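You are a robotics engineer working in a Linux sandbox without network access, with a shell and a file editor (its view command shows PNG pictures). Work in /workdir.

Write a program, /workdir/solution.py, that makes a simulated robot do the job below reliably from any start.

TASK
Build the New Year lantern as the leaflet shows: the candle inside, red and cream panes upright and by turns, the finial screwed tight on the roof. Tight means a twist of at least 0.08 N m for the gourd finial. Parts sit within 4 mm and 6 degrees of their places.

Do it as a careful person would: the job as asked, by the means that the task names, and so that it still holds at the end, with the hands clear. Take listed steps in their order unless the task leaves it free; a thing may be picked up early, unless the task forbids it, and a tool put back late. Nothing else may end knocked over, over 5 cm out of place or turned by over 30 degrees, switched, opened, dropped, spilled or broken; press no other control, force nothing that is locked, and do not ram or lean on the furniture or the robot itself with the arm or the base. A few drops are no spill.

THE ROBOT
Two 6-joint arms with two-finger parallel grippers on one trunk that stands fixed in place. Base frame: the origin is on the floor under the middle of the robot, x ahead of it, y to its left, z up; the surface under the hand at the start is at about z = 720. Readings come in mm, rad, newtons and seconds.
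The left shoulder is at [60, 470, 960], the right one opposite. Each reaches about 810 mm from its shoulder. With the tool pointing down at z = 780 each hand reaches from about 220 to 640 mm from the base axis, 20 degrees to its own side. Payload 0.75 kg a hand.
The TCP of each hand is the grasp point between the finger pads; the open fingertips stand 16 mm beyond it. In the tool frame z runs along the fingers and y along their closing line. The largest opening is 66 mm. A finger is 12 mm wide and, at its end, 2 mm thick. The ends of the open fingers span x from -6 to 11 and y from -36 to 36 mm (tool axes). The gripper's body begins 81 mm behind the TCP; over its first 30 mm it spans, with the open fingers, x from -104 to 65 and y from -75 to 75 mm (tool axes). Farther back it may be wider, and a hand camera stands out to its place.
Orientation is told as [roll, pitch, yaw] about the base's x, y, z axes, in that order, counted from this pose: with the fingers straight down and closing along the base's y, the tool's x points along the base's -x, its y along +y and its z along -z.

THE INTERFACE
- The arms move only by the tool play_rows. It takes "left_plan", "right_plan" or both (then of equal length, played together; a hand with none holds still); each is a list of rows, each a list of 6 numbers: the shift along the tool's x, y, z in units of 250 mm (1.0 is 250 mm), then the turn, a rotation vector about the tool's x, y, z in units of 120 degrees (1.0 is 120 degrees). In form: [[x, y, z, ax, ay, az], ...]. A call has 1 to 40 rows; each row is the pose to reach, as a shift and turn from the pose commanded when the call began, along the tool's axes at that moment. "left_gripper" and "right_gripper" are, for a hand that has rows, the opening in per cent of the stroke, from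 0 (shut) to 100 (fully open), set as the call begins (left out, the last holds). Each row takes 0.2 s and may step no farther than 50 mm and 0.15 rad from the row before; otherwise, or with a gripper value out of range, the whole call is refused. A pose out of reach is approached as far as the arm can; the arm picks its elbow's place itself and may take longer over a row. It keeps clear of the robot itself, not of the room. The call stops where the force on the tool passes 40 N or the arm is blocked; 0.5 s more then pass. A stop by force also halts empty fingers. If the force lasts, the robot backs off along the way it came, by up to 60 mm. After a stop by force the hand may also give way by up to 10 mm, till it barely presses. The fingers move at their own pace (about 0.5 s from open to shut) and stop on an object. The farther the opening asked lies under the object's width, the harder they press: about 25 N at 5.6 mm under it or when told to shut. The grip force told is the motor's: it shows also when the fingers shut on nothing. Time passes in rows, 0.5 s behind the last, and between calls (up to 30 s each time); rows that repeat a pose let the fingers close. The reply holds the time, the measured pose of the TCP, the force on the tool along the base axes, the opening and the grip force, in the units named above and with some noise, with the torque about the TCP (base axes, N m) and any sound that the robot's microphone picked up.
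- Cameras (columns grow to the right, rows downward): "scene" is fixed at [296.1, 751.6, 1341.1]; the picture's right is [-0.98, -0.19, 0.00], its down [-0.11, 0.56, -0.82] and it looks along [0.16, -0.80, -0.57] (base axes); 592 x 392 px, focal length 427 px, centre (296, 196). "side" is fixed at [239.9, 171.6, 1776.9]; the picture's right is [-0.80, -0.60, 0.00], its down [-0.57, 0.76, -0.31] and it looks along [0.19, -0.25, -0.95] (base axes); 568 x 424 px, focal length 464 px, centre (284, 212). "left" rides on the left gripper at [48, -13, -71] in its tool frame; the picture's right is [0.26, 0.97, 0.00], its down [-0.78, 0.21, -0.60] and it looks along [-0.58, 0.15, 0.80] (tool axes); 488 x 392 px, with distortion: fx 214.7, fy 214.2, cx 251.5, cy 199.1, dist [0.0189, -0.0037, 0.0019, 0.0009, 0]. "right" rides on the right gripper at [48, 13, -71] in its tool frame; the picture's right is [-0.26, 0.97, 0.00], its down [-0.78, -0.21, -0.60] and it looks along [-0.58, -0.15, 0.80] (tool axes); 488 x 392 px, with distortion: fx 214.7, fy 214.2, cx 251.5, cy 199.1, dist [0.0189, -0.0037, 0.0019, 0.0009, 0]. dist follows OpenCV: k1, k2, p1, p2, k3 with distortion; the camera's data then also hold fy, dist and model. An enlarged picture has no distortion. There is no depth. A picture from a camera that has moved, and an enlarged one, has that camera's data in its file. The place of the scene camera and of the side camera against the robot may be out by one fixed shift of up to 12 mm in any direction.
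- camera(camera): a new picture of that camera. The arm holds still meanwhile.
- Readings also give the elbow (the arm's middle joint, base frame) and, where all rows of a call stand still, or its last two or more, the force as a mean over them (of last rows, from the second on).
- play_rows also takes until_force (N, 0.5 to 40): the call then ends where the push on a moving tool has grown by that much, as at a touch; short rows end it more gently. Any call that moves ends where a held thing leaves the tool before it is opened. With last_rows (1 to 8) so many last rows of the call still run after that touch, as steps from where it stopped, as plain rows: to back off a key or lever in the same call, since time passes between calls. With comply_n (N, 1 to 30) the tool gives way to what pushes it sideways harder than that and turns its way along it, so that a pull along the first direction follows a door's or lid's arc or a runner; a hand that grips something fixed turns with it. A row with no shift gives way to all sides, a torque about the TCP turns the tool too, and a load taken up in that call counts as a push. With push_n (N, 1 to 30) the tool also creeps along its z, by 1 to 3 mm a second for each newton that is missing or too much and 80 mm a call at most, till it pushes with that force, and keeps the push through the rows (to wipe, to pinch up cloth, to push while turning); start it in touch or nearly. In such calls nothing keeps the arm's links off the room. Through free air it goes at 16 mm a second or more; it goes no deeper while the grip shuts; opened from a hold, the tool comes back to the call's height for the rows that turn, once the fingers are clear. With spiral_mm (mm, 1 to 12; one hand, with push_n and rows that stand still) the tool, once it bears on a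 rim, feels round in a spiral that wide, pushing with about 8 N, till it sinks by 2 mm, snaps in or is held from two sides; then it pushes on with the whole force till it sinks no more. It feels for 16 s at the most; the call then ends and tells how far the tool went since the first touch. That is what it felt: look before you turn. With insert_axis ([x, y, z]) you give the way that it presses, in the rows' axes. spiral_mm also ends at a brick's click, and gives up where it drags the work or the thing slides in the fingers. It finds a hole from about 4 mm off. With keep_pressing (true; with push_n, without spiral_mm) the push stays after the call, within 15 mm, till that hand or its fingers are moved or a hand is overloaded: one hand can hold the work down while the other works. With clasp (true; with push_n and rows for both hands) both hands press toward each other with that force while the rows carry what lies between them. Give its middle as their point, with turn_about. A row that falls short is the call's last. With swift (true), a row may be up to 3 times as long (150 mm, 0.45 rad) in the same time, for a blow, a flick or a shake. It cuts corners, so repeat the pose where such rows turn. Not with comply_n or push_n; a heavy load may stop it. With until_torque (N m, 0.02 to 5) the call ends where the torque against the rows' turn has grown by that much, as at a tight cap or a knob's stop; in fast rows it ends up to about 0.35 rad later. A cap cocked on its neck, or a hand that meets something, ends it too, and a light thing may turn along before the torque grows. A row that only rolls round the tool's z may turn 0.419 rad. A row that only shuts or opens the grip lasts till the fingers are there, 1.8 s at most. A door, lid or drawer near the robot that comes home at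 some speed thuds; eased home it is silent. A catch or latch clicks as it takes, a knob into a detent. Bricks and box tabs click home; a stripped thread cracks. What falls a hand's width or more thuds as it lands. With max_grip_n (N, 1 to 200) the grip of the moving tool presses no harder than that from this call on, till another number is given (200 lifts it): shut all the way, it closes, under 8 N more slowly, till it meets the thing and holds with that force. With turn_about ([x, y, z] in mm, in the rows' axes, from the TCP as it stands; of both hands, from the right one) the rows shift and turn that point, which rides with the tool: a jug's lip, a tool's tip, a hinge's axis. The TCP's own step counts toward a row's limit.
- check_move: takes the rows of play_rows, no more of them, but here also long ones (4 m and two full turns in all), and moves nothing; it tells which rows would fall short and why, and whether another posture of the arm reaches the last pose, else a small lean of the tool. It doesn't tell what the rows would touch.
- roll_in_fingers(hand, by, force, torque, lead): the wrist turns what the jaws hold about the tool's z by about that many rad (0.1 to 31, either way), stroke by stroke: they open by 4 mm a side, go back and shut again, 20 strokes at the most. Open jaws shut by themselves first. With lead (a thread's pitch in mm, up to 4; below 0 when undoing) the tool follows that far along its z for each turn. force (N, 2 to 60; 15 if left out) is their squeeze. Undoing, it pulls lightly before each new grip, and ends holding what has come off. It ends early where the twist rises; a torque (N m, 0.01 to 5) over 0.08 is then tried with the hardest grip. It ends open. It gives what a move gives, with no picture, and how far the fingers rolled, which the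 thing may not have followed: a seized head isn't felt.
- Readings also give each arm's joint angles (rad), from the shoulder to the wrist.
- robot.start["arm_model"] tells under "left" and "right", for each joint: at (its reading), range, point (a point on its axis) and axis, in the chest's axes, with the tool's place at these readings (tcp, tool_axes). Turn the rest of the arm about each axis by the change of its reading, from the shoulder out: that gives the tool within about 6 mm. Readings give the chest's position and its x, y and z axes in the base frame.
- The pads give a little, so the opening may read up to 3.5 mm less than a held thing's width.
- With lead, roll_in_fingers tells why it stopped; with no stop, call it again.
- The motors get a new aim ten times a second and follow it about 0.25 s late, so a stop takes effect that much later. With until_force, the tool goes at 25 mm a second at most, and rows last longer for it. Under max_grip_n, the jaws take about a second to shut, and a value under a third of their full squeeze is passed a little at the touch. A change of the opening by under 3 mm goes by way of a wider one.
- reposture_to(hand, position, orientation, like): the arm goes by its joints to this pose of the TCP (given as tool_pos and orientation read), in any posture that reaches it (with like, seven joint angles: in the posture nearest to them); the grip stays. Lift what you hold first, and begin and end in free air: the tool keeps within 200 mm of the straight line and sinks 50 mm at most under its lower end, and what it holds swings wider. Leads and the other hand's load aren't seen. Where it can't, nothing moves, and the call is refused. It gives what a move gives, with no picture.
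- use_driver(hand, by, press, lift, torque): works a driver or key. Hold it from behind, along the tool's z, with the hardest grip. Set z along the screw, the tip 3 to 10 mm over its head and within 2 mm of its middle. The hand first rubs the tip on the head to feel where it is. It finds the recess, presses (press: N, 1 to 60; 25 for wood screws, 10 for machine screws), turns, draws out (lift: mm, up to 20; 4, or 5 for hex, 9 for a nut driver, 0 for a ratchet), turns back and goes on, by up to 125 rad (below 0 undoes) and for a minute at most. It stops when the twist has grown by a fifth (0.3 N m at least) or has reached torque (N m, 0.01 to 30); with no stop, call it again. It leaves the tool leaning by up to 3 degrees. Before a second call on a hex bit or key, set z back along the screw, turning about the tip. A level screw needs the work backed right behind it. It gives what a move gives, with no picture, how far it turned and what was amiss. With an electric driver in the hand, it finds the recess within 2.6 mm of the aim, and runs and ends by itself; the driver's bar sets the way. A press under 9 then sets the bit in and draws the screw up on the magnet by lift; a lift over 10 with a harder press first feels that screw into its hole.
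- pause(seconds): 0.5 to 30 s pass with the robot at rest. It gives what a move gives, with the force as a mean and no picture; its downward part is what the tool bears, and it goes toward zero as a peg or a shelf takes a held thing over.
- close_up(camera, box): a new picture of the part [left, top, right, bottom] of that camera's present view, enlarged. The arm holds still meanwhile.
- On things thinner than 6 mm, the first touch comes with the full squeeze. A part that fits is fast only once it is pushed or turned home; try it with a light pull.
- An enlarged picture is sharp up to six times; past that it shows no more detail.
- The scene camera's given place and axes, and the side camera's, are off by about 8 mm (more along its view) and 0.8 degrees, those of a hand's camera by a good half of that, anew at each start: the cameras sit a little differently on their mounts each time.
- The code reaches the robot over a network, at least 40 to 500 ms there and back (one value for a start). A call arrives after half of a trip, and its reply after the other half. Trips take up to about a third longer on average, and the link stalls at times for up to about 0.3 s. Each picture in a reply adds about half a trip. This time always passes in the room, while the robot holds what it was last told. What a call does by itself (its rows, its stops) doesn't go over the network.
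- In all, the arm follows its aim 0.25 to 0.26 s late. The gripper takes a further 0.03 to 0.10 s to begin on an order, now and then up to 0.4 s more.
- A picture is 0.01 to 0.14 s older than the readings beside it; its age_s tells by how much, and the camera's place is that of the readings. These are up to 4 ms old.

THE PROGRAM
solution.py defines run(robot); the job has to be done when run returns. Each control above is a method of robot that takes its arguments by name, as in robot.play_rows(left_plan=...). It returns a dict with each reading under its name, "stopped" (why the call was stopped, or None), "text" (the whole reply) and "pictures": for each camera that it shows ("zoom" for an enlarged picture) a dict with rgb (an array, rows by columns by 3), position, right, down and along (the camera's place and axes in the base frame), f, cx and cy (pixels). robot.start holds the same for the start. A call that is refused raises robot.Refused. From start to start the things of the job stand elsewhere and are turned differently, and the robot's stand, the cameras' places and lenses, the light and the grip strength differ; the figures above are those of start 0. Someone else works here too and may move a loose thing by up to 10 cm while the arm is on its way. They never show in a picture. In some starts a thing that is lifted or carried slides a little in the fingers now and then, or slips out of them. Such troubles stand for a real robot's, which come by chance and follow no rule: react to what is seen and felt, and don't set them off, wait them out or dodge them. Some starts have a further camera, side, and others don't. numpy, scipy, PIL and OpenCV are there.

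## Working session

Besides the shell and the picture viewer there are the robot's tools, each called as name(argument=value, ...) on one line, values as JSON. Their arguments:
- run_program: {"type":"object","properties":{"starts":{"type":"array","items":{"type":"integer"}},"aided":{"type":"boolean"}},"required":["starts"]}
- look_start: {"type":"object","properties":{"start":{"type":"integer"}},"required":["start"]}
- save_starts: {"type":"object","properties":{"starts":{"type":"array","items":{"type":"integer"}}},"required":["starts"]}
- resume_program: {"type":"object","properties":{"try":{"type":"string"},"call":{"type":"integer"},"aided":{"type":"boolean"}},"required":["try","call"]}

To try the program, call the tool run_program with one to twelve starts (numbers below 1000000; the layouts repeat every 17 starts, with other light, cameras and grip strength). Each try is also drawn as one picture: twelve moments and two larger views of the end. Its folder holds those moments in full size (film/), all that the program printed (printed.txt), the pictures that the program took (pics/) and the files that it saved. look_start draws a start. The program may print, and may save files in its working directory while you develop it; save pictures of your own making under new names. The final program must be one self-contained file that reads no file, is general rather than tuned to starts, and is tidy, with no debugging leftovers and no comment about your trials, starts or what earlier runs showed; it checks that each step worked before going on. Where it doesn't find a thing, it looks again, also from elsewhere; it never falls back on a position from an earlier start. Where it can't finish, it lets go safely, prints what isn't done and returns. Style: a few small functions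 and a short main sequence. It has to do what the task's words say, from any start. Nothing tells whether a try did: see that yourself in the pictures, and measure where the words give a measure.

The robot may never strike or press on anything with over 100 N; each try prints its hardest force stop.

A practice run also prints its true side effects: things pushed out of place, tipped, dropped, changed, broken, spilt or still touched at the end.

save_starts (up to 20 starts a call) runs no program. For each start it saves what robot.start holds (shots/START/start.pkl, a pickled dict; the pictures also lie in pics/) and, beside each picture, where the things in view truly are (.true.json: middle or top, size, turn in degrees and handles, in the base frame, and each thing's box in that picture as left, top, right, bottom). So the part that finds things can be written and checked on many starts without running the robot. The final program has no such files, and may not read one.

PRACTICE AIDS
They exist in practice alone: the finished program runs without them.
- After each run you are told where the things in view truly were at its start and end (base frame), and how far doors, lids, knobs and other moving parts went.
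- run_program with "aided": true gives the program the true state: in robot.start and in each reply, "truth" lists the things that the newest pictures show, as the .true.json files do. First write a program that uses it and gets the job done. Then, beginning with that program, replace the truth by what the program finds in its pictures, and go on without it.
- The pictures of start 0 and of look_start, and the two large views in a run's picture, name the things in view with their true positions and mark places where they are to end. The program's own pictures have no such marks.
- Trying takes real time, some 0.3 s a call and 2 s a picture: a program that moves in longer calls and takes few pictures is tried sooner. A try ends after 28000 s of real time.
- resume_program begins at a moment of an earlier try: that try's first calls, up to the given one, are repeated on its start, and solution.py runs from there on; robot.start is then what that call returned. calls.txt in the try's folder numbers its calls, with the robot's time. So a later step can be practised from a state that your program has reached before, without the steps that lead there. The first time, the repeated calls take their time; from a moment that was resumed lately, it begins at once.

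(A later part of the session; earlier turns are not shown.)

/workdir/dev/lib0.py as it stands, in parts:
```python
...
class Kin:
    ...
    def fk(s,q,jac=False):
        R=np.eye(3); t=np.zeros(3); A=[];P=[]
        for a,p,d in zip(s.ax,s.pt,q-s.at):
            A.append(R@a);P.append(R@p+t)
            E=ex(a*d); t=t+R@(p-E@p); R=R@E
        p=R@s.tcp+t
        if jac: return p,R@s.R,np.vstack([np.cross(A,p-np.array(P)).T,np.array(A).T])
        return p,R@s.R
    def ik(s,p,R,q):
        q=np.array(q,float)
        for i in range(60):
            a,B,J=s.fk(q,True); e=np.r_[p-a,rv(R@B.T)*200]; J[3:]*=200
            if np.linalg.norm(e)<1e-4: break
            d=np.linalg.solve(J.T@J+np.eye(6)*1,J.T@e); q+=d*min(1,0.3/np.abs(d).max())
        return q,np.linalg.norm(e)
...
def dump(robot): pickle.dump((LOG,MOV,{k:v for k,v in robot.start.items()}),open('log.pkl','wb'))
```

```bash
cd /workdir; cat > tmp/an1.py <<'E'
import sys; sys.path.insert(0,'dev')
from lib0 import *
LOG,MOV,st=pickle.load(open('runs/005_start5/log.pkl','rb'))
for side in ['left','right']:
    K=Kin(st,side); print(side)
    prev=None
    rows=[]
    for m in MOV:
        if m['side']!=side: continue
        p,R=K.fk(m['q']); q,_=K.ik(m['p'],m['R'],m['q']); qc,e=K.ik(m['cp'],m['cR'],m['q'])
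        if m['tag']=='pose': print('fkerr',p-m['p'],'q',q,'lag mrad',np.round((q-qc)*1e3).astype(int),'dq',np.round((qc-prev)*1e3).astype(int) if prev is not None else '')
        if m['tag']=='small': rows.append(np.r_[qc,q,m['cp'],m['p']])
        prev=qc
    rows=np.array(rows)
    if side=='left':
        for r in rows[::2]: print('cmd',np.round((r[:6]-rows[0,:6])*1e3).astype(int),'lag',np.round((r[6:12]-r[:6])*1e3).astype(int),r[15:18]-r[12:15])
E
python3 tmp/an1.py
```

```text
left
fkerr [ 0.05 -0.16  0.03] q [ 1.03  0.31  1.74 -0.    0.84  0.01] lag mrad [-1 11 -2 -5  2  6] dq 
fkerr [ 0.3  -0.09 -0.15] q [ 1.03  0.31  1.74 -0.    0.84  0.  ] lag mrad [-1 11 -1 -4  1  1] dq [0 0 0 0 0 0]
fkerr [ 0.1   0.04 -0.06] q [ 0.97  0.38  1.75 -0.    0.75  0.  ] lag mrad [  4 -15   4  -4   5   5] dq [-63  96  -1   0 -96   0]
fkerr [-0.04 -0.22  0.17] q [ 1.1   0.38  1.75 -0.01  0.74  0.01] lag mrad [  1 -14   2 -10  -2   9] dq [126   0   0   0   0   0]
fkerr [ 0.34  0.28 -0.48] q [ 1.03  0.52  1.49 -0.    1.12 -0.  ] lag mrad [  2 -14   9  -2  -4  -2] dq [ -63  136 -259    0  385    0]
fkerr [0.44 0.47 0.21] q [ 1.03  0.52  1.49 -0.    1.13  1.04] lag mrad [  0 -10   1  -2   2  -7] dq [   0    0    0    1    0 1047]
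fkerr [ 0.34  0.05 -0.14] q [ 1.03  0.52  1.49 -0.    1.13 -1.04] lag mrad [ 0 -8  1 -4  1  6] dq [    0     0     0    -2     0 -2093]
fkerr [ 0.38  0.28 -0.44] q [ 1.03  0.52  1.49 -0.01  1.13  2.09] lag mrad [ 1 -7  0 -7  1 -3] dq [   0    0    0    2   -1 3141]
fkerr [0.5  0.47 0.35] q [ 1.03  0.47  1.63 -0.    1.06  0.01] lag mrad [ 1 25 -9 -4  2 11] dq [    0   -89   153    -1   -63 -2094]
fkerr [0.54 0.15 0.12] q [ 1.03  0.4   1.99 -0.01  0.23  0.  ] lag mrad [ 2  8 -9 -9 12  3] dq [   0  -44  362    0 -842    0]
fkerr [-0.07 -0.06 -0.16] q [ 1.03  0.4   2.35 -0.   -0.41  0.  ] lag mrad [ 0 -9 -8 -2  6  1] dq [   0   15  361    1 -638   -1]
fkerr [-0.6   0.12 -0.38] q [ 1.03  0.53  1.46 -0.    0.88 -0.  ] lag mrad [ -3 -20  23  -2 -13   1] dq [   0  139 -925    0 1309    0]
fkerr [-0.54 -0.4   0.44] q [ 1.03  0.58  1.36 -0.    0.86 -0.  ] lag mrad [ -3 -13  10  -2  10   0] dq [  0  37 -82   0 -42   0]
fkerr [-0.05 -0.11  0.21] q [ 1.03  0.31  1.51 -0.    1.32  0.  ] lag mrad [ -2  23 -10  -4 -11   3] dq [   0 -300  167    0  482    0]
cmd [0 0 0 0 0 0] lag [  6 -11  -9  -7  12  12] [-0.93 -2.54  8.1 ]
cmd [  0   9 -15   0   6   0] lag [  6 -12   4  -7   6  14] [-2.27  0.34  4.3 ]
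cmd [  0  18 -30   0  12   0] lag [  6 -12   8  -9   1  13] [-2.11  0.81  3.4 ]
cmd [  0  18 -30   0  12   0] lag [  5  -7   0 -11   2  14] [-0.51 -0.59  3.3 ]
cmd [  0   9 -15   0   6   0] lag [ 4  3 -9 -9  6 11] [ 0.33 -1.66  1.  ]
cmd [0 0 0 0 0 0] lag [  4  13 -10  -8   8  11] [-0.13 -0.84 -3.6 ]
cmd [ 0 -9 15  0 -6  0] lag [  4  19 -12  -9   7  11] [ 0.01 -1.31 -5.8 ]
cmd [  0 -18  29   0 -11   0] lag [  4  28 -11  -9   8  11] [ -0.65  -0.19 -10.7 ]
cmd [  0 -26  43   0 -17   0] lag [  4  26 -10  -8   7  11] [-0.51 -0.06 -9.8 ]
cmd [  0 -26  43   0 -17   0] lag [ 3 22 -5 -8  6 11] [-1.01  0.84 -9.4 ]
cmd [  0 -18  29   0 -11   0] lag [ 3 12  6 -8  0 10] [-1.65  2.51 -7.7 ]
cmd [ 0 -9 15  0 -6  0] lag [ 3  3  6 -8  1 10] [-1.59  2.09 -3.8 ]
cmd [-3 -4  7  1 -3 -4] lag [ 5 -2  3 -9  2 12] [-1.55  0.7  -0.4 ]
cmd [-10  -4   7   4  -3 -12] lag [  6  -1   1 -11   3  13] [-1.63  0.16 -0.3 ]
cmd [-17  -4   7   6  -3 -20] lag [  4  -2   3 -11   1  11] [-0.9   0.52 -0.1 ]
cmd [-17  -4   7   6  -3 -20] lag [  1  -1   1 -10   2   8] [0.3  0.92 0.3 ]
cmd [-10  -4   7   4  -3 -12] lag [ 1  0 -1 -8  3  7] [0.57 0.66 0.3 ]
cmd [-3 -4  7  1 -3 -4] lag [-1 -2  0 -4  1  3] [0.95 0.8  0.6 ]
cmd [ 3 -4  7 -1 -3  4] lag [ 1 -1  0 -7  1  9] [0.32 0.34 0.5 ]
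cmd [10 -4  7 -4 -3 12] lag [ 0 -2  0 -5  2  5] [0.4  0.38 0.8 ]
cmd [17 -4  7 -6 -3 20] lag [ 1 -1 -2 -8  3  8] [0.57 0.12 1.  ]
cmd [17 -4  7 -6 -3 20] lag [ 3 -1 -2 -8  3 10] [-0.13 -0.38  0.9 ]
cmd [10 -4  7 -4 -3 12] lag [  6  -1  -2 -12   2  14] [-0.9  -0.72  0.8 ]
cmd [ 3 -4  7 -1 -3  4] lag [  6   0  -1 -12   3  14] [-1.08 -0.46  0.2 ]
cmd [ 0 -7  5  0  1  0] lag [  4   2   1 -11  -1  12] [-0.56 -0.13 -1.3 ]
cmd [  0 -11   2   0  10   0] lag [  4   6   3 -11  -1  12] [-0.96  1.07 -4.2 ]
cmd [  0 -16  -2   0  18   0] lag [  3   9   8 -11  -3  11] [-1.26  2.27 -6.9 ]
cmd [  0 -16  -2   0  18   0] lag [  3  10   5 -11   1  12] [-1.26  2.27 -6.6 ]
cmd [  0 -11   2   0  10   0] lag [  3   5   0 -11   6  12] [-0.86  1.37 -2.7 ]
cmd [ 0 -7  5  0  1  0] lag [ 2  0 -4 -8  7 11] [-0.06  0.17  0.7 ]
cmd [ 0 -2  9  0 -7  0] lag [ 2 -4 -7 -8 10  9] [ 0.44 -0.63  3.6 ]
cmd [  0   2  13   0 -15   0] lag [  3  -8 -10  -8   8  10] [ 1.04 -2.03  6.4 ]
cmd [  0   7  16   0 -23   0] lag [  2 -13  -8  -8   7  10] [ 1.34 -2.13  8.5 ]
cmd [  0   7  16   0 -23   0] lag [  3 -10  -7  -8   3  10] [ 1.24 -2.23  7.1 ]
cmd [  0   2  13   0 -15   0] lag [ 2 -5 -3 -8 -1  9] [ 0.94 -1.33  3.4 ]
cmd [ 0 -2  9  0 -7  0] lag [ 2 -1  1 -8 -3  9] [ 0.14 -0.13  0.  ]
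right
fkerr [-0.32  0.2   0.13] q [ 1.05  0.34  1.66 -0.    0.88  0.  ] lag mrad [ -5 -14  15  -4   4   6] dq [ 487  676 -352    0 -586    0]
fkerr [-0.36 -0.03 -0.13] q [ 1.05  0.35  1.66 -0.01  0.88  0.01] lag mrad [-3 -7  6 -6  3  8] dq [0 0 0 0 0 0]
fkerr [ 0.49 -0.28 -0.23] q [ 1.11  0.44  1.65 -0.01  0.79 -0.  ] lag mrad [ -5 -10   7  -6   8   1] dq [ 61  93  -3   0 -90   0]
fkerr [0.01 0.09 0.19] q [ 1.    0.45  1.65 -0.01  0.78  0.  ] lag mrad [ 2 -6  4 -6 -3  2] dq [-121    0    0    0    0    0]
fkerr [ 0.08  0.2  -0.13] q [ 1.05  0.58  1.38 -0.01  1.17  0.  ] lag mrad [ -3 -12  12  -5  -7   2] dq [  61  144 -277    0  395    0]
fkerr [-0.02 -0.4   0.17] q [ 1.05  0.59  1.37 -0.01  1.18 -1.04] lag mrad [ 0 -7  2 -6  2  7] dq [    0     0     0    -1     0 -1047]
fkerr [ 0.03 -0.18 -0.16] q [ 1.05  0.59  1.37 -0.    1.18  1.04] lag mrad [ 0 -5 -1 -2 -1 -6] dq [   0    0    1    2    0 2093]
fkerr [-0.09 -0.16  0.04] q [ 1.05  0.59  1.37 -0.    1.17  2.09] lag mrad [ 1 -5  0 -5 -3 -3] dq [   0    0    1    0   -1 1047]
fkerr [0.06 0.15 0.29] q [ 1.05  0.53  1.52 -0.01  1.11  0.01] lag mrad [  1  31 -11  -7   3   7] dq [    0   -93   164    -1   -70 -2094]
fkerr [ 0.2   0.15 -0.11] q [ 1.05  0.46  1.9  -0.01  0.27  0.01] lag mrad [  1  18 -11 -12  11  14] dq [   0  -58  378    0 -844    0]
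fkerr [-0.21  0.17  0.08] q [ 1.05  0.44  2.27 -0.   -0.35 -0.  ] lag mrad [ -1   2 -12   0  18  -2] dq [   0   -2  371   -1 -631    1]
fkerr [ 0.49 -0.17 -0.49] q [ 1.05  0.6   1.34 -0.01  0.93  0.  ] lag mrad [  1 -18  21  -6 -11   2] dq [   0  177 -968    0 1315    0]
fkerr [ 0.15 -0.67 -0.3 ] q [ 1.05  0.65  1.24 -0.01  0.92  0.  ] lag mrad [  1 -12  10  -6  12   2] dq [  0  41 -91   0 -38   0]
fkerr [-0.12  0.04 -0.11] q [ 1.06  0.39  1.41 -0.01  1.35  0.  ] lag mrad [  2  30  -7  -5 -14   3] dq [   0 -302  191    0  461    0]
```

```bash
cd /workdir; cat > dev/vis.py <<'E'
import numpy as np, cv2
from scipy.spatial import ConvexHull
from scipy.spatial.transform import Rotation as Rot

def pose(p=(0,0,0),R=None):
    T=np.eye(4); T[:3,3]=p
    if R is not None: T[:3,:3]=R
    return T
def spin(v): return Rot.from_rotvec(v).as_matrix()
def rotvec(R): return Rot.from_matrix(R).as_rotvec()
def rz(a): return spin([0,0,a])
def inv(T): return pose(-T[:3,:3].T@T[:3,3],T[:3,:3].T)
def apply(T,P): return np.asarray(P,float)@T[:3,:3].T+T[:3,3]
def nudge(x): return pose(x[:3],spin(x[3:]))
def between(A,B):
    D=inv(A)@B
    return np.r_[D[:3,3],rotvec(D[:3,:3])]
def unit(v): return v/np.linalg.norm(v,axis=-1,keepdims=True)

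class Shape:
    """Convex solids, which hide things, and sample points on their edges."""
    def __init__(s,step=2.5):
        s.step,s.planes,s.rows=step,[],[]
    def line(s,a,b,n1,n2,crease=True,dark=0,weight=1,tag=0):
        a,b=np.asarray(a,float),np.asarray(b,float)
        L=np.linalg.norm(b-a); n=max(1,round(L/s.step))
        for t in (np.arange(n)+.5)/n:
            s.rows.append(np.r_[a+t*(b-a),(b-a)/L,n1,n2,crease,dark,weight*L/n/s.step,tag])
    def solid(s,P,edges=True,keep=None,creases=True,**kw):
        P=np.asarray(P,float); h=ConvexHull(P)
        s.planes.append(np.unique(h.equations.round(5),axis=0))
        if not edges: return
        for i,(tri,nb) in enumerate(zip(h.simplices,h.neighbors)):
            for k,j in enumerate(nb):
                n1,n2=h.equations[i,:3],h.equations[j,:3]
                a,b=P[np.delete(tri,k)]
                if j>i and n1@n2<0.9999 and (keep is None or keep(a,b)):
                    s.line(a,b,n1,n2,creases and n1@n2<0.8,**kw)
    def ring(s,c,r,n=(0,0,1),**kw):
        P=circle(r,c[2],32,c[:2])
        for a,b in zip(P,np.roll(P,-1,0)): s.line(a,b,n,n,**kw)
    def done(s):
        s.rows=np.array(s.rows).reshape(-1,16); return s

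def circle(r,z,n=32,c=(0,0),a0=0):
    a=a0+np.arange(n)*2*np.pi/n
    if n>12: r=r*(1+(1-np.cos(np.pi/n))*.65)
    return np.c_[c[0]+r*np.cos(a),c[1]+r*np.sin(a),np.full(n,float(z))]
def lathe(prof,n=32,c=(0,0)): return np.vstack([circle(r,z,n,c) for r,z in prof])
def box(x,y,z): return np.array([[a,b,c] for a in x for b in y for c in z],float)

def hidden(P,eye,planes,grow=0.):
    out=np.zeros(len(P),bool)
    D=eye-P
    for E in planes:
        s0=P@E[:,:3].T+E[:,3]-grow; ds=D@E[:,:3].T
        with np.errstate(divide='ignore',invalid='ignore'): t=-s0/ds
        lo=np.where(ds<0,t,0).max(1); hi=np.where(ds>=0,t,1).min(1)
        out|=np.maximum(lo,0)<np.minimum(hi,1)
    return out

class View:
    def __init__(s,pic):
        s.rgb=pic['rgb']; s.f=pic['f']; s.c=np.array([pic['cx'],pic['cy']])-.5
        R=Rot.from_matrix(np.c_[pic['right'],pic['down'],pic['along']]).as_matrix()
        s.T=pose(pic['position'],R); s.h,s.w=s.rgb.shape[:2]
        s.img=np.log(cv2.GaussianBlur(s.rgb.astype(np.float32),(0,0),0.8)+14)
    def px(s,C): return s.c+s.f*C[...,:2]/C[...,2:]
    def inside(s,uv,m=3): return (uv[...,0]>m)&(uv[...,1]>m)&(uv[...,0]<s.w-1-m)&(uv[...,1]<s.h-1-m)

def outline(shape,T,view,blockers=()):
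    """Visible edge rows of a shape whose pose in the camera is T."""
    r=shape.rows; eye=inv(T)[:3,3]; d=unit(eye-r[:,:3])
    f1,f2=(d*r[:,6:9]).sum(1),(d*r[:,9:12]).sum(1)
    sil=f1*f2<0
    C=apply(T,r[:,:3])
    ok=(sil|((r[:,12]>0)&(np.minimum(f1,f2)>0.05)))&(C[:,2]>15)
    ok[ok]=view.inside(view.px(C[ok]))
    r,sil=r[ok],sil[ok]
    ok=~hidden(r[:,:3],eye,shape.planes,-0.15)
    for other,To,grow in blockers:
        if ok.any(): ok[ok]=~hidden(apply(inv(To)@T,r[ok,:3]),inv(To)[:3,3],other.planes,grow)
    r,sil=r[ok].copy(),sil[ok]
    return r,sil

def project(r,sil,T,view):
    C=apply(T,r[:,:3]); uv=view.px(C)
    t=view.px(C+r[:,3:6]@T[:3,:3].T*0.1)-uv
    n=unit(np.c_[t[:,1],-t[:,0]]+1e-12)
    out=view.px(C+(r[:,6:9]+r[:,9:12])@T[:3,:3].T*0.05)-uv
    n[sil]*=np.sign((out*n).sum(1)+1e-12)[sil,None]
    w=r[:,14]*np.linalg.norm(t,axis=1)/(0.1*view.f/C[:,2])
    return C,uv,n,w

def profiles(view,uv,n,dark,reach):
    d=np.arange(-reach-1,reach+1.01,0.5,dtype=np.float32)
    t=np.c_[-n[:,1],n[:,0]]; acc=0
    for k in (-1.2,0,1.2):
        P=(uv[:,None]+k*t[:,None]+d[None,:,None]*n[:,None]).astype(np.float32)
        acc=acc+cv2.remap(view.img,P[...,0],P[...,1],cv2.INTER_LINEAR,borderMode=cv2.BORDER_REPLICATE)/3
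    g=(acc[:,4:]-acc[:,:-4])/2
    m=np.sqrt((g*g).mean(2))
    m*=np.where(dark[:,None]*g.mean(2)<0,0.15,1)
    return d[2:-2],m

def fit(view,shape,T,sigma,blockers=(),reaches=(8,5,3,2,2),prior=None):
    prior=T if prior is None else prior
    W=np.diag(1/np.asarray(sigma,float)**2)
    for reach in reaches:
        r,sil=outline(shape,T,view,blockers)
        if len(r)<8: return T,0.,W,None
        C,uv,n,w=project(r,sil,T,view)
        dark=np.where(sil|(r[:,6:9]==r[:,9:12]).all(1),r[:,13],0)
        d,m=profiles(view,uv,n,dark,reach+1)
        a,b,c=m[:,:-2],m[:,1:-1],m[:,2:]
        peak=(b>a)&(b>=c)
        at=d[1:-1]+0.25*(a-c)/np.where(peak,a-2*b+c,-1)
        like=peak*b*b/(b*b+0.035**2)
        G=np.c_[n*view.f/C[:,2:],-(n*(uv-view.c)).sum(1)/C[:,2]]@T[:3,:3]
        J=np.c_[G,np.cross(r[:,:3],G)]
        x0=between(prior,T); x=np.zeros(6)
        for s in reach*np.array([.7,.5,.4,.33,.33]):
            e=at-(J@x)[:,None]
            k=like*np.exp(-e*e/2/s/s); tot=k.sum(1); q=w*tot/(tot+0.15)
            tgt=(k*at).sum(1)/(tot+1e-9)
            H=(J.T*q)@J/(1.0+s*s)
            x=np.linalg.solve(H+W,(J.T*q)@tgt/(1.0+s*s)-W@x0)
        T=T@nudge(x)
    good=(like*np.exp(-(at-(J@x)[:,None])**2/2)).max(1)
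    return T,float(good@w/w.sum()),H,dict(r=r,w=w,good=good,res=tgt-J@x,q=q,J=J,n=n,uv=uv,sil=sil)

def shift_search(view,shape,T,span,blockers=(),cell=2):
    """Best slide of the outline over the picture; gives the slid pose and its score."""
    r,sil=outline(shape,T,view,blockers)
    if len(r)<8: return T,0.
    C,uv,n,w=project(r,sil,T,view)
    dark=np.where(sil|(r[:,6:9]==r[:,9:12]).all(1),r[:,13],0)
    if not hasattr(view,'maps'): view.maps={}
    if cell not in view.maps:
        small=cv2.resize(view.img,None,fx=1/cell,fy=1/cell,interpolation=cv2.INTER_AREA)
        gx,gy=cv2.Sobel(small,-1,1,0)/8,cv2.Sobel(small,-1,0,1)/8
        total=(gx*gx+gy*gy).mean(2); maps=[]
        for a in np.arange(16)*np.pi/8:
            g=gx*np.cos(a)+gy*np.sin(a); e=(g*g).mean(2)
            maps.append(cv2.GaussianBlur((e/(total+0.03**2))**2*(g.mean(2)>0),(0,0),0.8))
        maps=np.array(maps); view.maps[cell]=np.concatenate([maps,maps[:8]+maps[8:]])
    k=int(span/cell)+1
    M=np.pad(view.maps[cell],((0,0),(k,k+1),(k,k+1)))
    b=np.round(np.arctan2(n[:,1],n[:,0])*8/np.pi).astype(int)
    b=np.where(dark==0,16+b%8,(b+8*(dark<0))%16)
    ij=np.round((uv+.5)/cell-.5).astype(int)
    S=np.zeros((2*k+1,2*k+1),np.float32)
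    for (i,j),bb,ww in zip(ij,b,w): S+=np.float32(ww)*M[bb,j:j+2*k+1,i:i+2*k+1]
    j,i=np.unravel_index(S.argmax(),S.shape)
    mid=np.average(C,0,w); to=np.r_[mid[:2]/mid[2]+np.array([i-k,j-k])*cell/view.f,1]
    return pose(R=spin(np.cross(unit(mid),unit(to))))@T,float(S.max()/w.sum())

def draw(view,items,scale=1):
    im=cv2.resize((255*(view.rgb[:,:,::-1]/255.)**0.7).astype(np.uint8),None,fx=scale,fy=scale,interpolation=cv2.INTER_CUBIC)
    for shape,T,bl in items:
        r,sil=outline(shape,T,view,bl)
        for p,s in zip(view.px(apply(T,r[:,:3])),sil):
            p=(p+.5)*scale-.5
            cv2.circle(im,(int(p[0]*16),int(p[1]*16)),8,(0,255,0) if s else (255,255,0),-1,cv2.LINE_AA,4)
    return im
E
cat > dev/parts.py <<'E'
from vis import *
BASE=dict(z0=10.,z1=20.,Rs=72.,rb=9.,rh=4.3,zb=38.,ap=62.35,gap=3.2,wt=3.,wl=25.,zw=34.,ro=24.,ri=20.,zr=28.,Rp=86.)
def make_base(**k):
    g=dict(BASE,**k); s=Shape()
    s.solid(np.vstack([circle(g['Rp'],z,6) for z in (g['z0'],g['z1'])]),dark=1,tag=1)
    for i in range(6):
        R=rz(i*np.pi/3); c=R@[g['Rs'],0,g['zb']]
        s.solid(lathe([(g['rb'],g['z1']),(g['rb'],g['zb'])],24,c[:2]),keep=lambda a,b:max(a[2],b[2])>g['z1']+1,tag=2)
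        s.ring(c,g['rh'],dark=-1,weight=2,tag=3)
        for sg in(-1,1):
            P=box((g['ap']+sg*g['gap'],g['ap']+sg*(g['gap']+g['wt'])),(-g['wl'],g['wl']),(g['z1'],g['zw']))
            s.solid(P@rz((i+.5)*np.pi/3).T,keep=lambda a,b:min(a[2],b[2])>g['z1']+1,weight=.5,tag=4)
    s.ring([0,0,g['zr']],g['ro'],dark=1,weight=1,tag=5); s.ring([0,0,g['zr']],g['ri'],dark=-1,weight=1,tag=5)
    return s.done()
E
cat > tmp/an2.py <<'E'
import sys; sys.path.insert(0,'dev')
from parts import *
import pickle,time
np.set_printoptions(precision=2,suppress=True,linewidth=200)
LOG,MOV,st=pickle.load(open('runs/005_start5/log.pkl','rb'))
B=make_base(); print(B.rows.shape)
Tw=pose([334,12,720],rz(np.radians(84)))
ims=[];out=[]
for i,l in enumerate(LOG):
    v=View(l['pic']); T=inv(v.T)@Tw; t=time.time()
    T,s0=shift_search(v,B,T,80,cell=4)
    T,s,H,inf=fit(v,B,T,[20,20,20,.1,.1,.1],reaches=(14,10,8,5,3,2,2))
    print(i,round(s0,2),round(s,2),len(inf['r']),round(time.time()-t,2))
    out.append((l,T))
    if i in(0,5,9,11,16,24): ims.append(draw(v,[(B,T,())],1.3))
cv2.imwrite('tmp/a.png',np.vstack([np.hstack(ims[:3]),np.hstack(ims[3:])]))
pickle.dump(out,open('tmp/f1.pkl','wb'))
E
python3 tmp/an2.py | tr '\n' ';'
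```

```text
(2408, 16);0 0.58 0.52 1232 0.09;1 0.57 0.52 1232 0.09;2 0.5 0.45 1123 0.08;3 0.59 0.51 1222 0.09;4 0.55 0.46 1167 0.09;5 0.51 0.48 1097 0.08;6 0.52 0.46 1172 0.09;7 0.62 0.64 662 0.06;8 0.54 0.44 1228 0.09;9 0.51 0.47 1204 0.09;10 0.46 0.45 1152 0.08;11 0.58 0.61 837 0.07;12 0.64 0.62 572 0.05;13 0.58 0.46 1231 0.09;14 0.5 0.56 1132 0.08;15 0.51 0.57 1135 0.08;16 0.5 0.57 1215 0.08;17 0.48 0.52 1205 0.09;18 0.46 0.53 1136 0.08;19 0.51 0.58 1246 0.09;20 0.42 0.55 1198 0.08;21 0.5 0.64 772 0.06;22 0.48 0.53 1158 0.08;23 0.48 0.48 1124 0.08;24 0.49 0.51 1225 0.09;25 0.52 0.64 827 0.06;26 0.55 0.68 555 0.05;27 0.53 0.59 1162 0.08;
```

View /workdir/tmp/a.png

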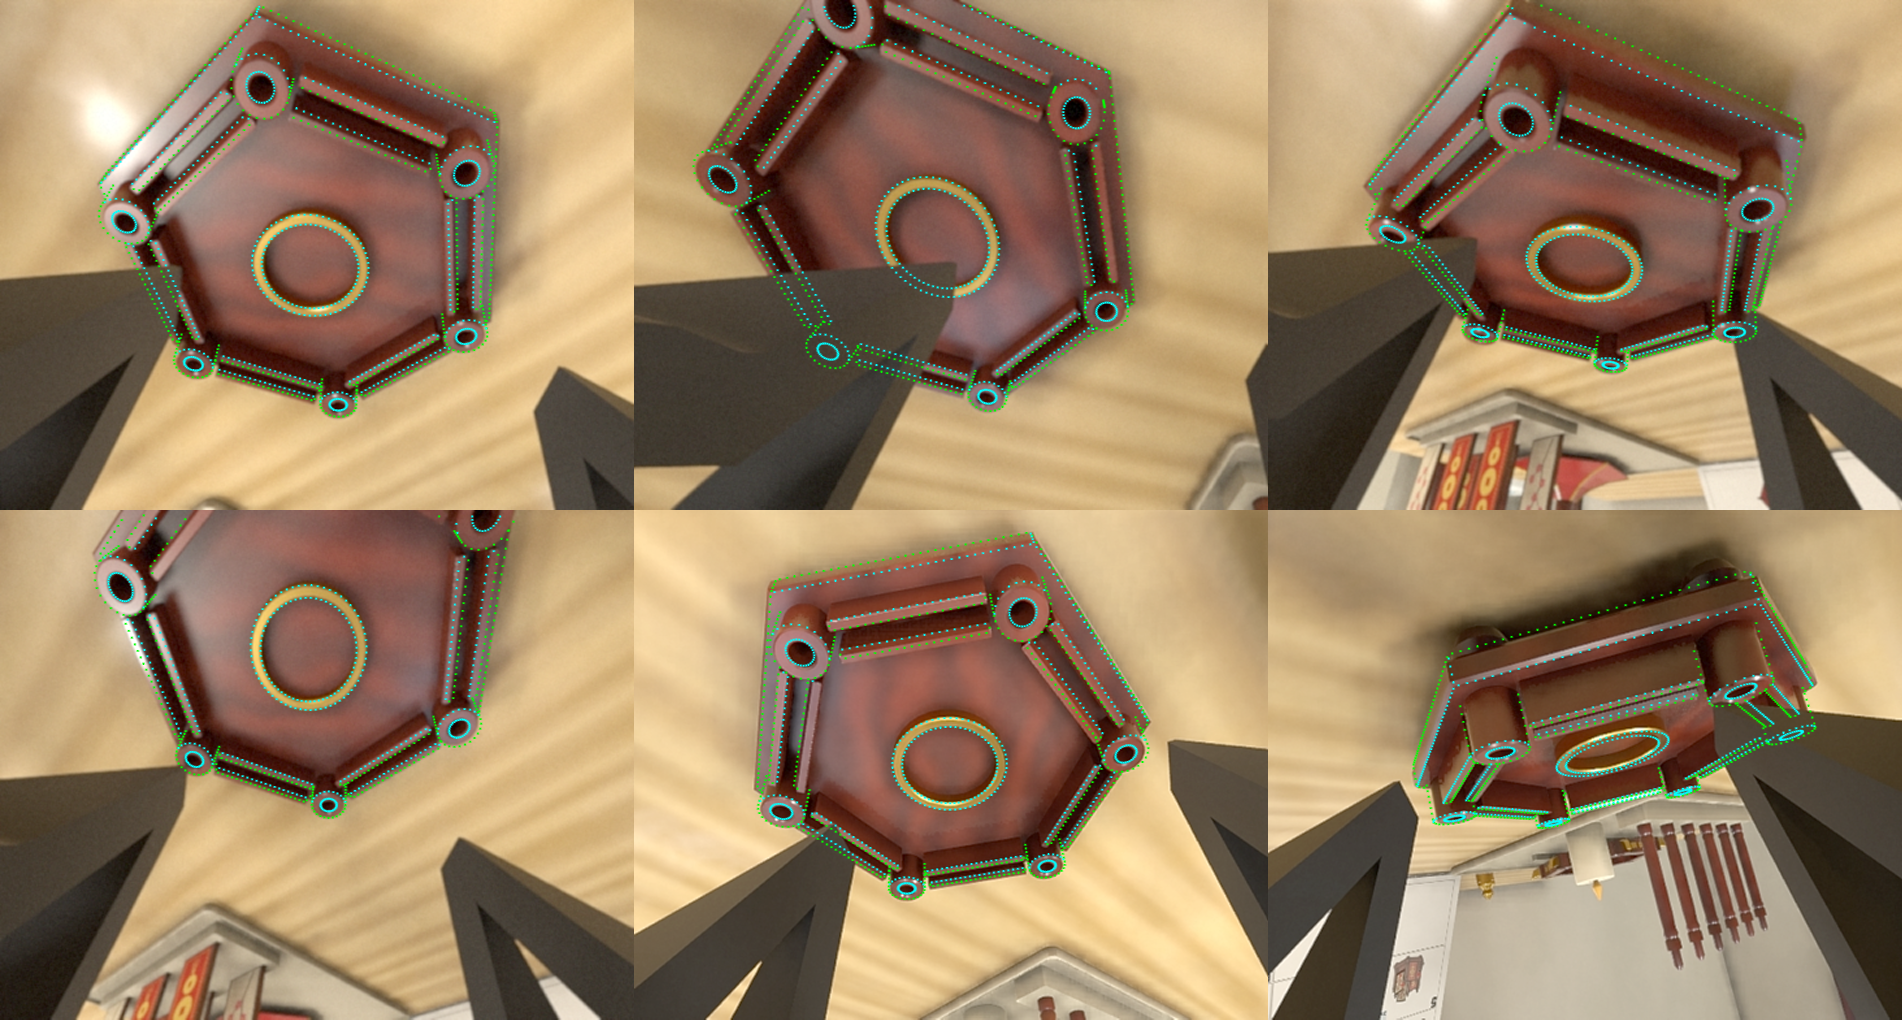

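```bash
cd /workdir; cat > dev/bundle.py <<'E'
from vis import *
from scipy.spatial import cKDTree
def bundle(make,g,free,obs,sigma,sched=((6,4),(5,4),(4,3),(3,3),(3,2),(2,2),(2,2),(2,2)),verbose=False):
    """obs: list of [view,T,blockers]"""
    g=dict(g)
    for reaches in sched:
        S=make(**g); key=lambda r:np.c_[r[:,:3],np.abs(r[:,3:6])*5,(r[:,6:9]+r[:,9:12])*3,r[:,15]*10]
        D=[]
        for k in free:
            S2=make(**dict(g,**{k:g[k]+0.01})); D.append((S2.rows,cKDTree(key(S2.rows))))
        A=np.eye(len(free))*0.3; b=np.zeros(len(free)); sc=[]
        for o in obs:
            v,T,bl=o[:3]; sg=o[3] if len(o)>3 else sigma
            T,s,H,inf=fit(v,S,T,sg,bl,reaches); o[1]=T; sc.append(s)
            if inf is None: continue
            r,J,q=inf['r'],inf['J'],inf['q']
            K=[]
            for rows,tree in D:
                d=(rows[tree.query(key(r))[1],:3]-r[:,:3])/0.01
                d-=r[:,3:6]*(d*r[:,3:6]).sum(1,keepdims=True); d[np.abs(d).max(1)>3]=0
                K.append((J[:,:3]*d).sum(1))
            K=np.array(K).T
            Hi=np.linalg.inv((J.T*q)@J+np.diag(1/np.asarray(sg,float)**2)); JK=(J.T*q)@K
            A+=(K.T*q)@K-JK.T@Hi@JK; b+=(K.T*q)@inf['res']-JK.T@Hi@((J.T*q)@inf['res'])
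        x=np.linalg.solve(A,b)
        for k,d in zip(free,x): g[k]+=d*1.3
        if verbose: print(round(np.mean(sc),3),{k:round(float(g[k]),2) for k in free})
    print(round(np.mean(sc),3),{k:round(float(g[k]),2) for k in g})
    return g
E
cat > tmp/an3.py <<'E'
import sys; sys.path.insert(0,'dev')
from parts import *
from bundle import *
import pickle,time
np.set_printoptions(precision=2,suppress=True,linewidth=200)
out=pickle.load(open('tmp/f1.pkl','rb'))
obs=[[View(l['pic']),T,()] for l,T in out]
free=[k for k in BASE if k not in('Rp','zb')]
g=bundle(make_base,dict(BASE,z0=12,z1=19,gap=3.5),free,obs,[20,20,20,.1,.1,.1],sched=[(6,4)]*3+[(4,3)]*4+[(2,2)]*6)
B=make_base(**g)
Tw=pose([334,12,720],rz(np.radians(84)))
LOG,MOV,st=pickle.load(open('runs/005_start5/log.pkl','rb'))
res=[]
for (l,_),(v,T,_) in zip(out,obs):
    m=MOV[l['mov']]; Tr=pose(m['p'],m['R']); Tc=Tw@inv(T); Tt=Tc@inv(v.T)@Tr
    x=between(Tr,Tt)
    print(l['cam'],m['q'],'dp world',Tt[:3,3]-Tr[:3,3],'rot world',np.degrees(m['R']@x[3:]),'rot tool',np.degrees(x[3:]))
    res.append((l['cam'],m,v.T,Tc))
pickle.dump(res,open('tmp/f2.pkl','wb'))
ims=[draw(obs[i][0],[(B,obs[i][1],())],1.9) for i in (9,16)]
cv2.imwrite('tmp/a.png',np.hstack(ims))
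E
python3 tmp/an3.py
```

```text
0.735 {'z0': 12.64, 'z1': 20.91, 'Rs': 70.34, 'rb': 8.45, 'rh': 3.84, 'zb': 38.0, 'ap': 60.98, 'gap': 3.71, 'wt': 3.32, 'wl': 25.39, 'zw': 34.48, 'ro': 23.52, 'ri': 19.69, 'zr': 26.78, 'Rp': 86.0}
left [ 1.03  0.31  1.74 -0.01  0.84  0.01] dp world [-1.62  1.77 -0.87] rot world [ 1.64 -0.45 -0.94] rot tool [-0.96  1.17  1.22]
left [ 1.03  0.31  1.74 -0.01  0.84  0.  ] dp world [-1.63  1.68 -0.82] rot world [ 1.67 -0.45 -0.94] rot tool [-0.97  1.2   1.22]
left [ 0.97  0.38  1.75 -0.    0.75  0.01] dp world [-1.65  1.73 -1.19] rot world [ 1.43 -0.47 -1.01] rot tool [-0.88  0.91  1.29]
left [ 1.1   0.38  1.75 -0.01  0.74  0.01] dp world [-1.08  2.03 -0.46] rot world [ 1.97 -0.18 -0.95] rot tool [-0.77  1.66  1.21]
left [ 1.03  0.52  1.49 -0.    1.12 -0.  ] dp world [-0.54  1.76 -0.64] rot world [ 1.55 -0.5  -0.77] rot tool [-1.21  1.08  0.78]
left [ 1.03  0.52  1.49 -0.    1.13  1.04] dp world [ 3.8   0.66 -0.01] rot world [ 1.64 -0.87 -0.83] rot tool [-1.63 -0.88  0.84]
left [ 1.03  0.52  1.49 -0.01  1.13 -1.04] dp world [-1.7   6.09 -0.18] rot world [ 2.   -0.34 -0.72] rot tool [0.67 1.91 0.73]
left [ 1.03  0.52  1.49 -0.01  1.13  2.09] dp world [6.55 2.41 0.14] rot world [ 2.43 -1.32 -0.81] rot tool [-0.05 -2.76  0.83]
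left [ 1.03  0.46  1.63 -0.    1.06  0.01] dp world [-0.56  1.71 -0.13] rot world [ 1.68 -0.34 -0.86] rot tool [-1.18  1.25  0.84]
left [ 1.03  0.41  1.99 -0.01  0.23  0.  ] dp world [-2.58  2.18 -1.42] rot world [ 1.81 -0.03 -1.28] rot tool [-0.19  1.54  1.59]
left [ 1.03  0.4   2.35  0.   -0.41 -0.  ] dp world [-3.98  1.64 -2.63] rot world [ 1.5   0.11 -1.57] rot tool [0.65 1.35 1.58]
left [ 1.03  0.53  1.46 -0.    0.88  0.  ] dp world [-1.37  1.81 -0.81] rot world [ 1.69 -0.53 -0.82] rot tool [-1.05  1.17  1.15]
left [ 1.03  0.57  1.36 -0.    0.86  0.  ] dp world [-2.69  1.37 -1.32] rot world [ 1.8  -1.01 -0.67] rot tool [-1.46  1.02  1.24]
left [ 1.03  0.31  1.51 -0.    1.32  0.  ] dp world [-0.58  1.31  0.57] rot world [ 1.7  -0.34 -0.65] rot tool [-1.17  1.28  0.65]
right [ 1.05  0.34  1.67 -0.    0.88  0.01] dp world [-1.28 -3.87  5.48] rot world [ 1.62  1.61 -2.86] rot tool [-1.4  -0.58  3.32]
right [ 1.05  0.35  1.66 -0.01  0.88  0.01] dp world [-1.24 -3.76  5.77] rot world [ 1.62  1.55 -2.85] rot tool [-1.34 -0.61  3.31]
right [ 1.11  0.44  1.65 -0.01  0.79 -0.  ] dp world [-0.34 -4.01  5.96] rot world [ 1.45  1.72 -2.96] rot tool [-1.36 -0.52  3.42]
right [ 0.99  0.45  1.65 -0.01  0.78  0.  ] dp world [-0.55 -3.59  5.91] rot world [ 1.52  1.41 -3.04] rot tool [-1.14 -0.5   3.46]
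right [ 1.05  0.58  1.38 -0.01  1.17  0.  ] dp world [-1.5  -2.25  5.76] rot world [ 1.36  1.23 -2.81] rot tool [-1.72 -0.56  2.83]
right [ 1.05  0.59  1.37 -0.01  1.18 -1.04] dp world [ 0.53 -1.84  6.49] rot world [ 1.15  1.11 -2.87] rot tool [-0.39 -1.54  2.88]
right [ 1.05  0.59  1.37 -0.    1.18  1.04] dp world [-2.68 -0.14  6.14] rot world [ 1.58  1.08 -2.81] rot tool [-1.58  1.05  2.82]
right [ 1.05  0.59  1.37 -0.    1.18  2.09] dp world [-1.69  1.93  5.84] rot world [ 1.29  0.98 -2.86] rot tool [0.19 1.58 2.87]
right [ 1.05  0.53  1.52 -0.01  1.11  0.01] dp world [-1.54 -2.22  6.08] rot world [ 1.26  1.15 -2.99] rot tool [-1.7  -0.5   2.96]
right [ 1.05  0.46  1.9  -0.01  0.27  0.01] dp world [ 1.5  -5.94  4.53] rot world [ 1.57  1.57 -3.26] rot tool [-0.29 -0.58  3.89]
right [ 1.05  0.44  2.27  0.   -0.35 -0.  ] dp world [ 3.61 -8.92  3.83] rot world [ 1.45  1.66 -3.33] rot tool [ 0.8  -0.43  3.89]
right [ 1.05  0.6   1.34 -0.01  0.94  0.  ] dp world [-0.91 -3.34  6.15] rot world [ 1.51  1.59 -2.75] rot tool [-1.32 -0.51  3.21]
right [ 1.05  0.65  1.24 -0.01  0.92  0.  ] dp world [-0.69 -4.54  6.  ] rot world [ 1.84  1.81 -2.52] rot tool [-1.5 -0.7  3.2]
right [ 1.06  0.39  1.41 -0.01  1.35  0.  ] dp world [-2.08 -2.53  6.56] rot world [ 1.43  1.31 -2.55] rot tool [-1.87 -0.58  2.53]
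```

View /workdir/tmp/a.png

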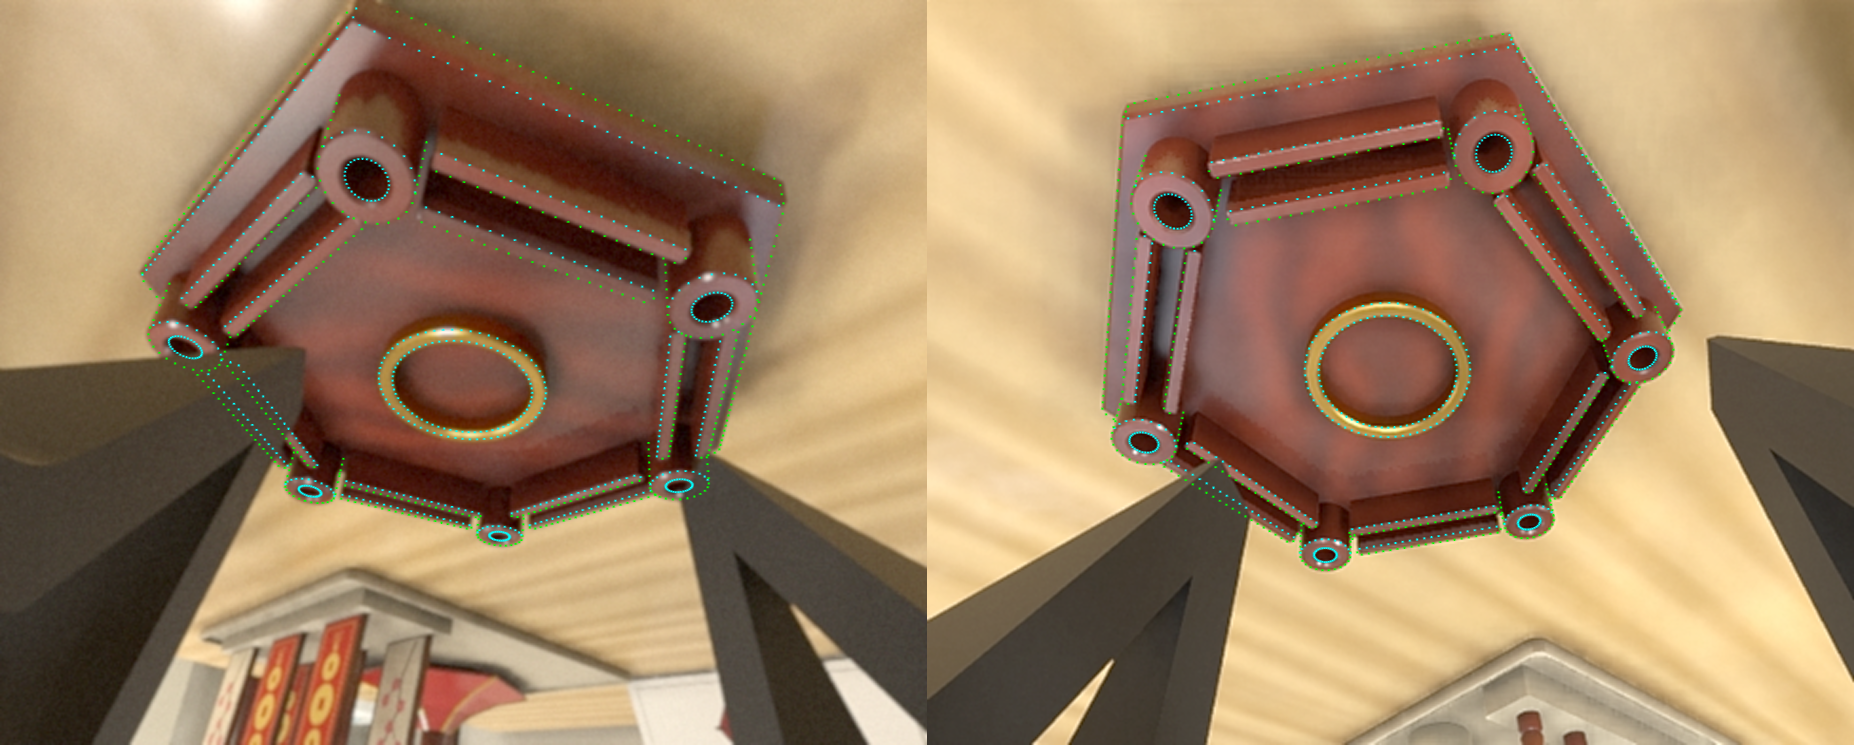

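```bash
cd /workdir; python3 - <<'E'
import re
s=open('dev/vis.py').read()
s=s.replace("s.img=np.log(cv2.GaussianBlur(s.rgb.astype(np.float32),(0,0),0.8)+14)","s.raw=cv2.GaussianBlur(s.rgb.astype(np.float32),(0,0),0.8); s.img=np.log(s.raw+14)")
s=s.replace("cv2.remap(view.img,P","cv2.remap(view.raw,P")
s=s.replace("""    m=np.sqrt((g*g).mean(2))
    m*=np.where(dark[:,None]*g.mean(2)<0,0.15,1)
    return d[2:-2],m""","""    rel=g/((acc[:,4:]+acc[:,:-4])/2+14)
    rel=np.sqrt((rel*rel).mean(2))*np.where(dark[:,None]*rel.mean(2)<0,0.15,1)
    return d[2:-2],np.sqrt((g*g).mean(2)),rel[:,1:-1]""")
s=s.replace("d,m=profiles(","d,m,rel=profiles(").replace("like=peak*b*b/(b*b+0.035**2)","like=peak*rel*rel/(rel*rel+0.035**2)")
open('dev/vis.py','w').write(s)
E
sed -i 's/dict(BASE,z0=12,z1=19,gap=3.5)/dict(BASE,z0=12.5,z1=20.5,Rs=70,rb=8.5,rh=4,ap=60.6,gap=3.5,zw=34,ro=23.3,ri=20,zr=26.5)/; s/not in(.Rp.,.zb.)/not in("Rs","zb")/' tmp/an3.py; python3 tmp/an3.py | head -1
cat > tmp/an4.py <<'E'
import sys; sys.path.insert(0,'dev')
from lib0 import *
from vis import *
from scipy.optimize import least_squares
res=pickle.load(open('tmp/f2.pkl','rb'))
LOG,MOV,st=pickle.load(open('runs/005_start5/log.pkl','rb'))
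for side in ['left','right']:
    K=Kin(st,side); D=[]
    for c,m,Tv,Tc in res:
        if c!=side: continue
        q,_=K.ik(m['p'],m['R'],m['q']); D.append((q,inv(pose(m['p'],m['R']))@Tv,Tc))
    Tb=pose([334,12,720])
    for name,sg in [('offsets',np.r_[[.05]*6,[5]*3,[.01]*3,[1e-9]*6,[1e-9]*6]),('+grav',np.r_[[.05]*6,[5]*3,[.01]*3,[.03]*6,[1e-9]*6]),('+basepose',np.r_[[.05]*6,[5]*3,[.01]*3,[.03]*6,[1,1,1,.005,.005,.01]])]:
        def f(x,raw=False):
            x=x*sg; out=[]
            for q,M,Tc in D:
                p,R,J=K.fk(q,True); c=p-R[:,2]*130
                tau=np.array([(J[:3,i]+np.cross(J[3:,i],c-p))[2] for i in range(6)])/np.array([400,400,300,70,70,70])
                p,R=K.fk(q+x[:6]-x[12:18]*tau)
                T=pose(p,R)@M@nudge(x[6:12]); W=Tb@nudge(x[18:24])@inv(Tb)
                A=T@pose([0,0,90]); Bm=W@Tc@pose([0,0,90])
                out.append(np.r_[Bm[:3,3]-A[:3,3],np.degrees(rotvec(Bm[:3,:3]@A[:3,:3].T))])
            return np.array(out) if raw else np.r_[(np.array(out)/[.3,.3,.3,.1,.1,.1]).ravel(),x/sg]
        x=least_squares(f,np.zeros(24)).x; r=f(x,True); x=x*sg
        print(side,name,'rms',r.std(0),'q',np.degrees(x[:6]),'mount',x[6:9],np.degrees(x[9:12]),'g',np.degrees(x[12:18]),'b',x[18:21],np.degrees(x[21:]))
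    print(r)
E
python3 tmp/an4.py
```

```text
0.778 {'z0': 13.63, 'z1': 19.42, 'Rs': 70.0, 'rb': 8.34, 'rh': 4.11, 'zb': 38.0, 'ap': 60.64, 'gap': 3.89, 'wt': 3.01, 'wl': 25.08, 'zw': 34.44, 'ro': 23.22, 'ri': 19.75, 'zr': 26.81, 'Rp': 86.03}
left offsets rms [0.82 0.53 0.38 0.12 0.18 0.04] q [-0.09  0.82 -0.56 -1.35  1.19 -0.31] mount [-3.98  1.78 -2.18] [-0.1  -0.17 -0.06] g [-0.  0.  0.  0.  0. -0.] b [-0. -0.  0.] [-0.  0.  0.]
left +grav rms [0.79 0.57 0.28 0.13 0.18 0.04] q [-0.09  1.34 -0.92 -1.35  1.1  -0.29] mount [-3.96  2.3  -2.79] [-0.1  -0.18 -0.05] g [-0.   -0.38  0.42 -0.52 -0.09 -0.  ] b [ 0. -0. -0.] [-0.  0. -0.]
left +basepose rms [0.26 0.21 0.13 0.08 0.14 0.04] q [-0.29  0.95 -0.39 -1.01  0.91  0.08] mount [-3.84  1.45 -1.86] [-0.06 -0.35 -0.2 ] g [ 0.   -0.4   0.36 -0.07 -0.04  0.02] b [-0.67  0.67  0.11] [-0.48  0.46  0.69]
[[-0.02  0.03 -0.13 -0.09 -0.   -0.02]
 [-0.07 -0.   -0.15 -0.09 -0.02 -0.02]
 [-0.15 -0.13 -0.2  -0.09 -0.05 -0.04]
 [ 0.36  0.04  0.06  0.06  0.    0.  ]
 [ 0.07 -0.08  0.11 -0.01  0.11 -0.03]
 [ 0.46  0.29  0.21 -0.04  0.18 -0.04]
 [-0.38 -0.    0.02  0.07 -0.15  0.03]
 [-0.12 -0.57 -0.08  0.19 -0.11 -0.01]
 [-0.19 -0.21 -0.14 -0.04  0.09 -0.02]
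 [ 0.18 -0.09  0.1   0.11  0.02  0.03]
 [ 0.16  0.2   0.17 -0.04  0.2   0.01]
 [ 0.3   0.25  0.15 -0.    0.   -0.01]
 [-0.46  0.04 -0.12  0.1  -0.37  0.11]
 [-0.08  0.19  0.01 -0.05  0.06 -0.01]]
right offsets rms [0.3  0.2  0.38 0.08 0.06 0.03] q [-0.64 -0.28  0.19  1.81 -0.31  1.33] mount [-0.8   1.06 -4.32] [ 0.09 -0.04  0.24] g [ 0. -0. -0.  0. -0.  0.] b [-0.  0. -0.] [ 0.  0. -0.]
right +grav rms [0.31 0.21 0.35 0.08 0.07 0.03] q [-0.64 -0.46  0.28  1.81 -0.29  1.32] mount [-0.8   0.96 -4.25] [ 0.09 -0.04  0.25] g [ 0.    0.15 -0.11 -0.22 -0.01 -0.02] b [ 0.  0. -0.] [-0.  0. -0.]
right +basepose rms [0.18 0.2  0.29 0.06 0.06 0.03] q [-0.65 -0.04 -0.22  1.86 -0.11  1.62] mount [-0.76  1.95 -5.26] [ 0.15 -0.    0.15] g [-0.    0.16 -0.09 -0.1  -0.16 -0.02] b [ 0.42  0.89 -0.12] [-0.11  0.16 -0.21]
[[ 0.05 -0.05 -0.32 -0.02  0.05 -0.  ]
 [ 0.12  0.04 -0.01 -0.    0.01 -0.  ]
 [ 0.25 -0.14  0.32 -0.01  0.1   0.  ]
 [ 0.13  0.17  0.21 -0.14 -0.03 -0.02]
 [-0.21 -0.18 -0.19  0.07 -0.01  0.02]
 [-0.26  0.19  0.48 -0.08 -0.04 -0.  ]
 [ 0.19  0.31  0.08  0.06  0.05  0.05]
 [-0.09 -0.08 -0.65 -0.01 -0.05 -0.01]
 [-0.25 -0.35  0.16  0.06 -0.    0.04]
 [ 0.   -0.31 -0.14  0.   -0.02 -0.04]
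 [ 0.    0.2  -0.07  0.03  0.03 -0.07]
 [-0.03  0.22  0.05 -0.01 -0.07 -0.01]
 [-0.21 -0.16 -0.23  0.11 -0.14 -0.  ]
 [ 0.26  0.06  0.34 -0.    0.02  0.01]]
```

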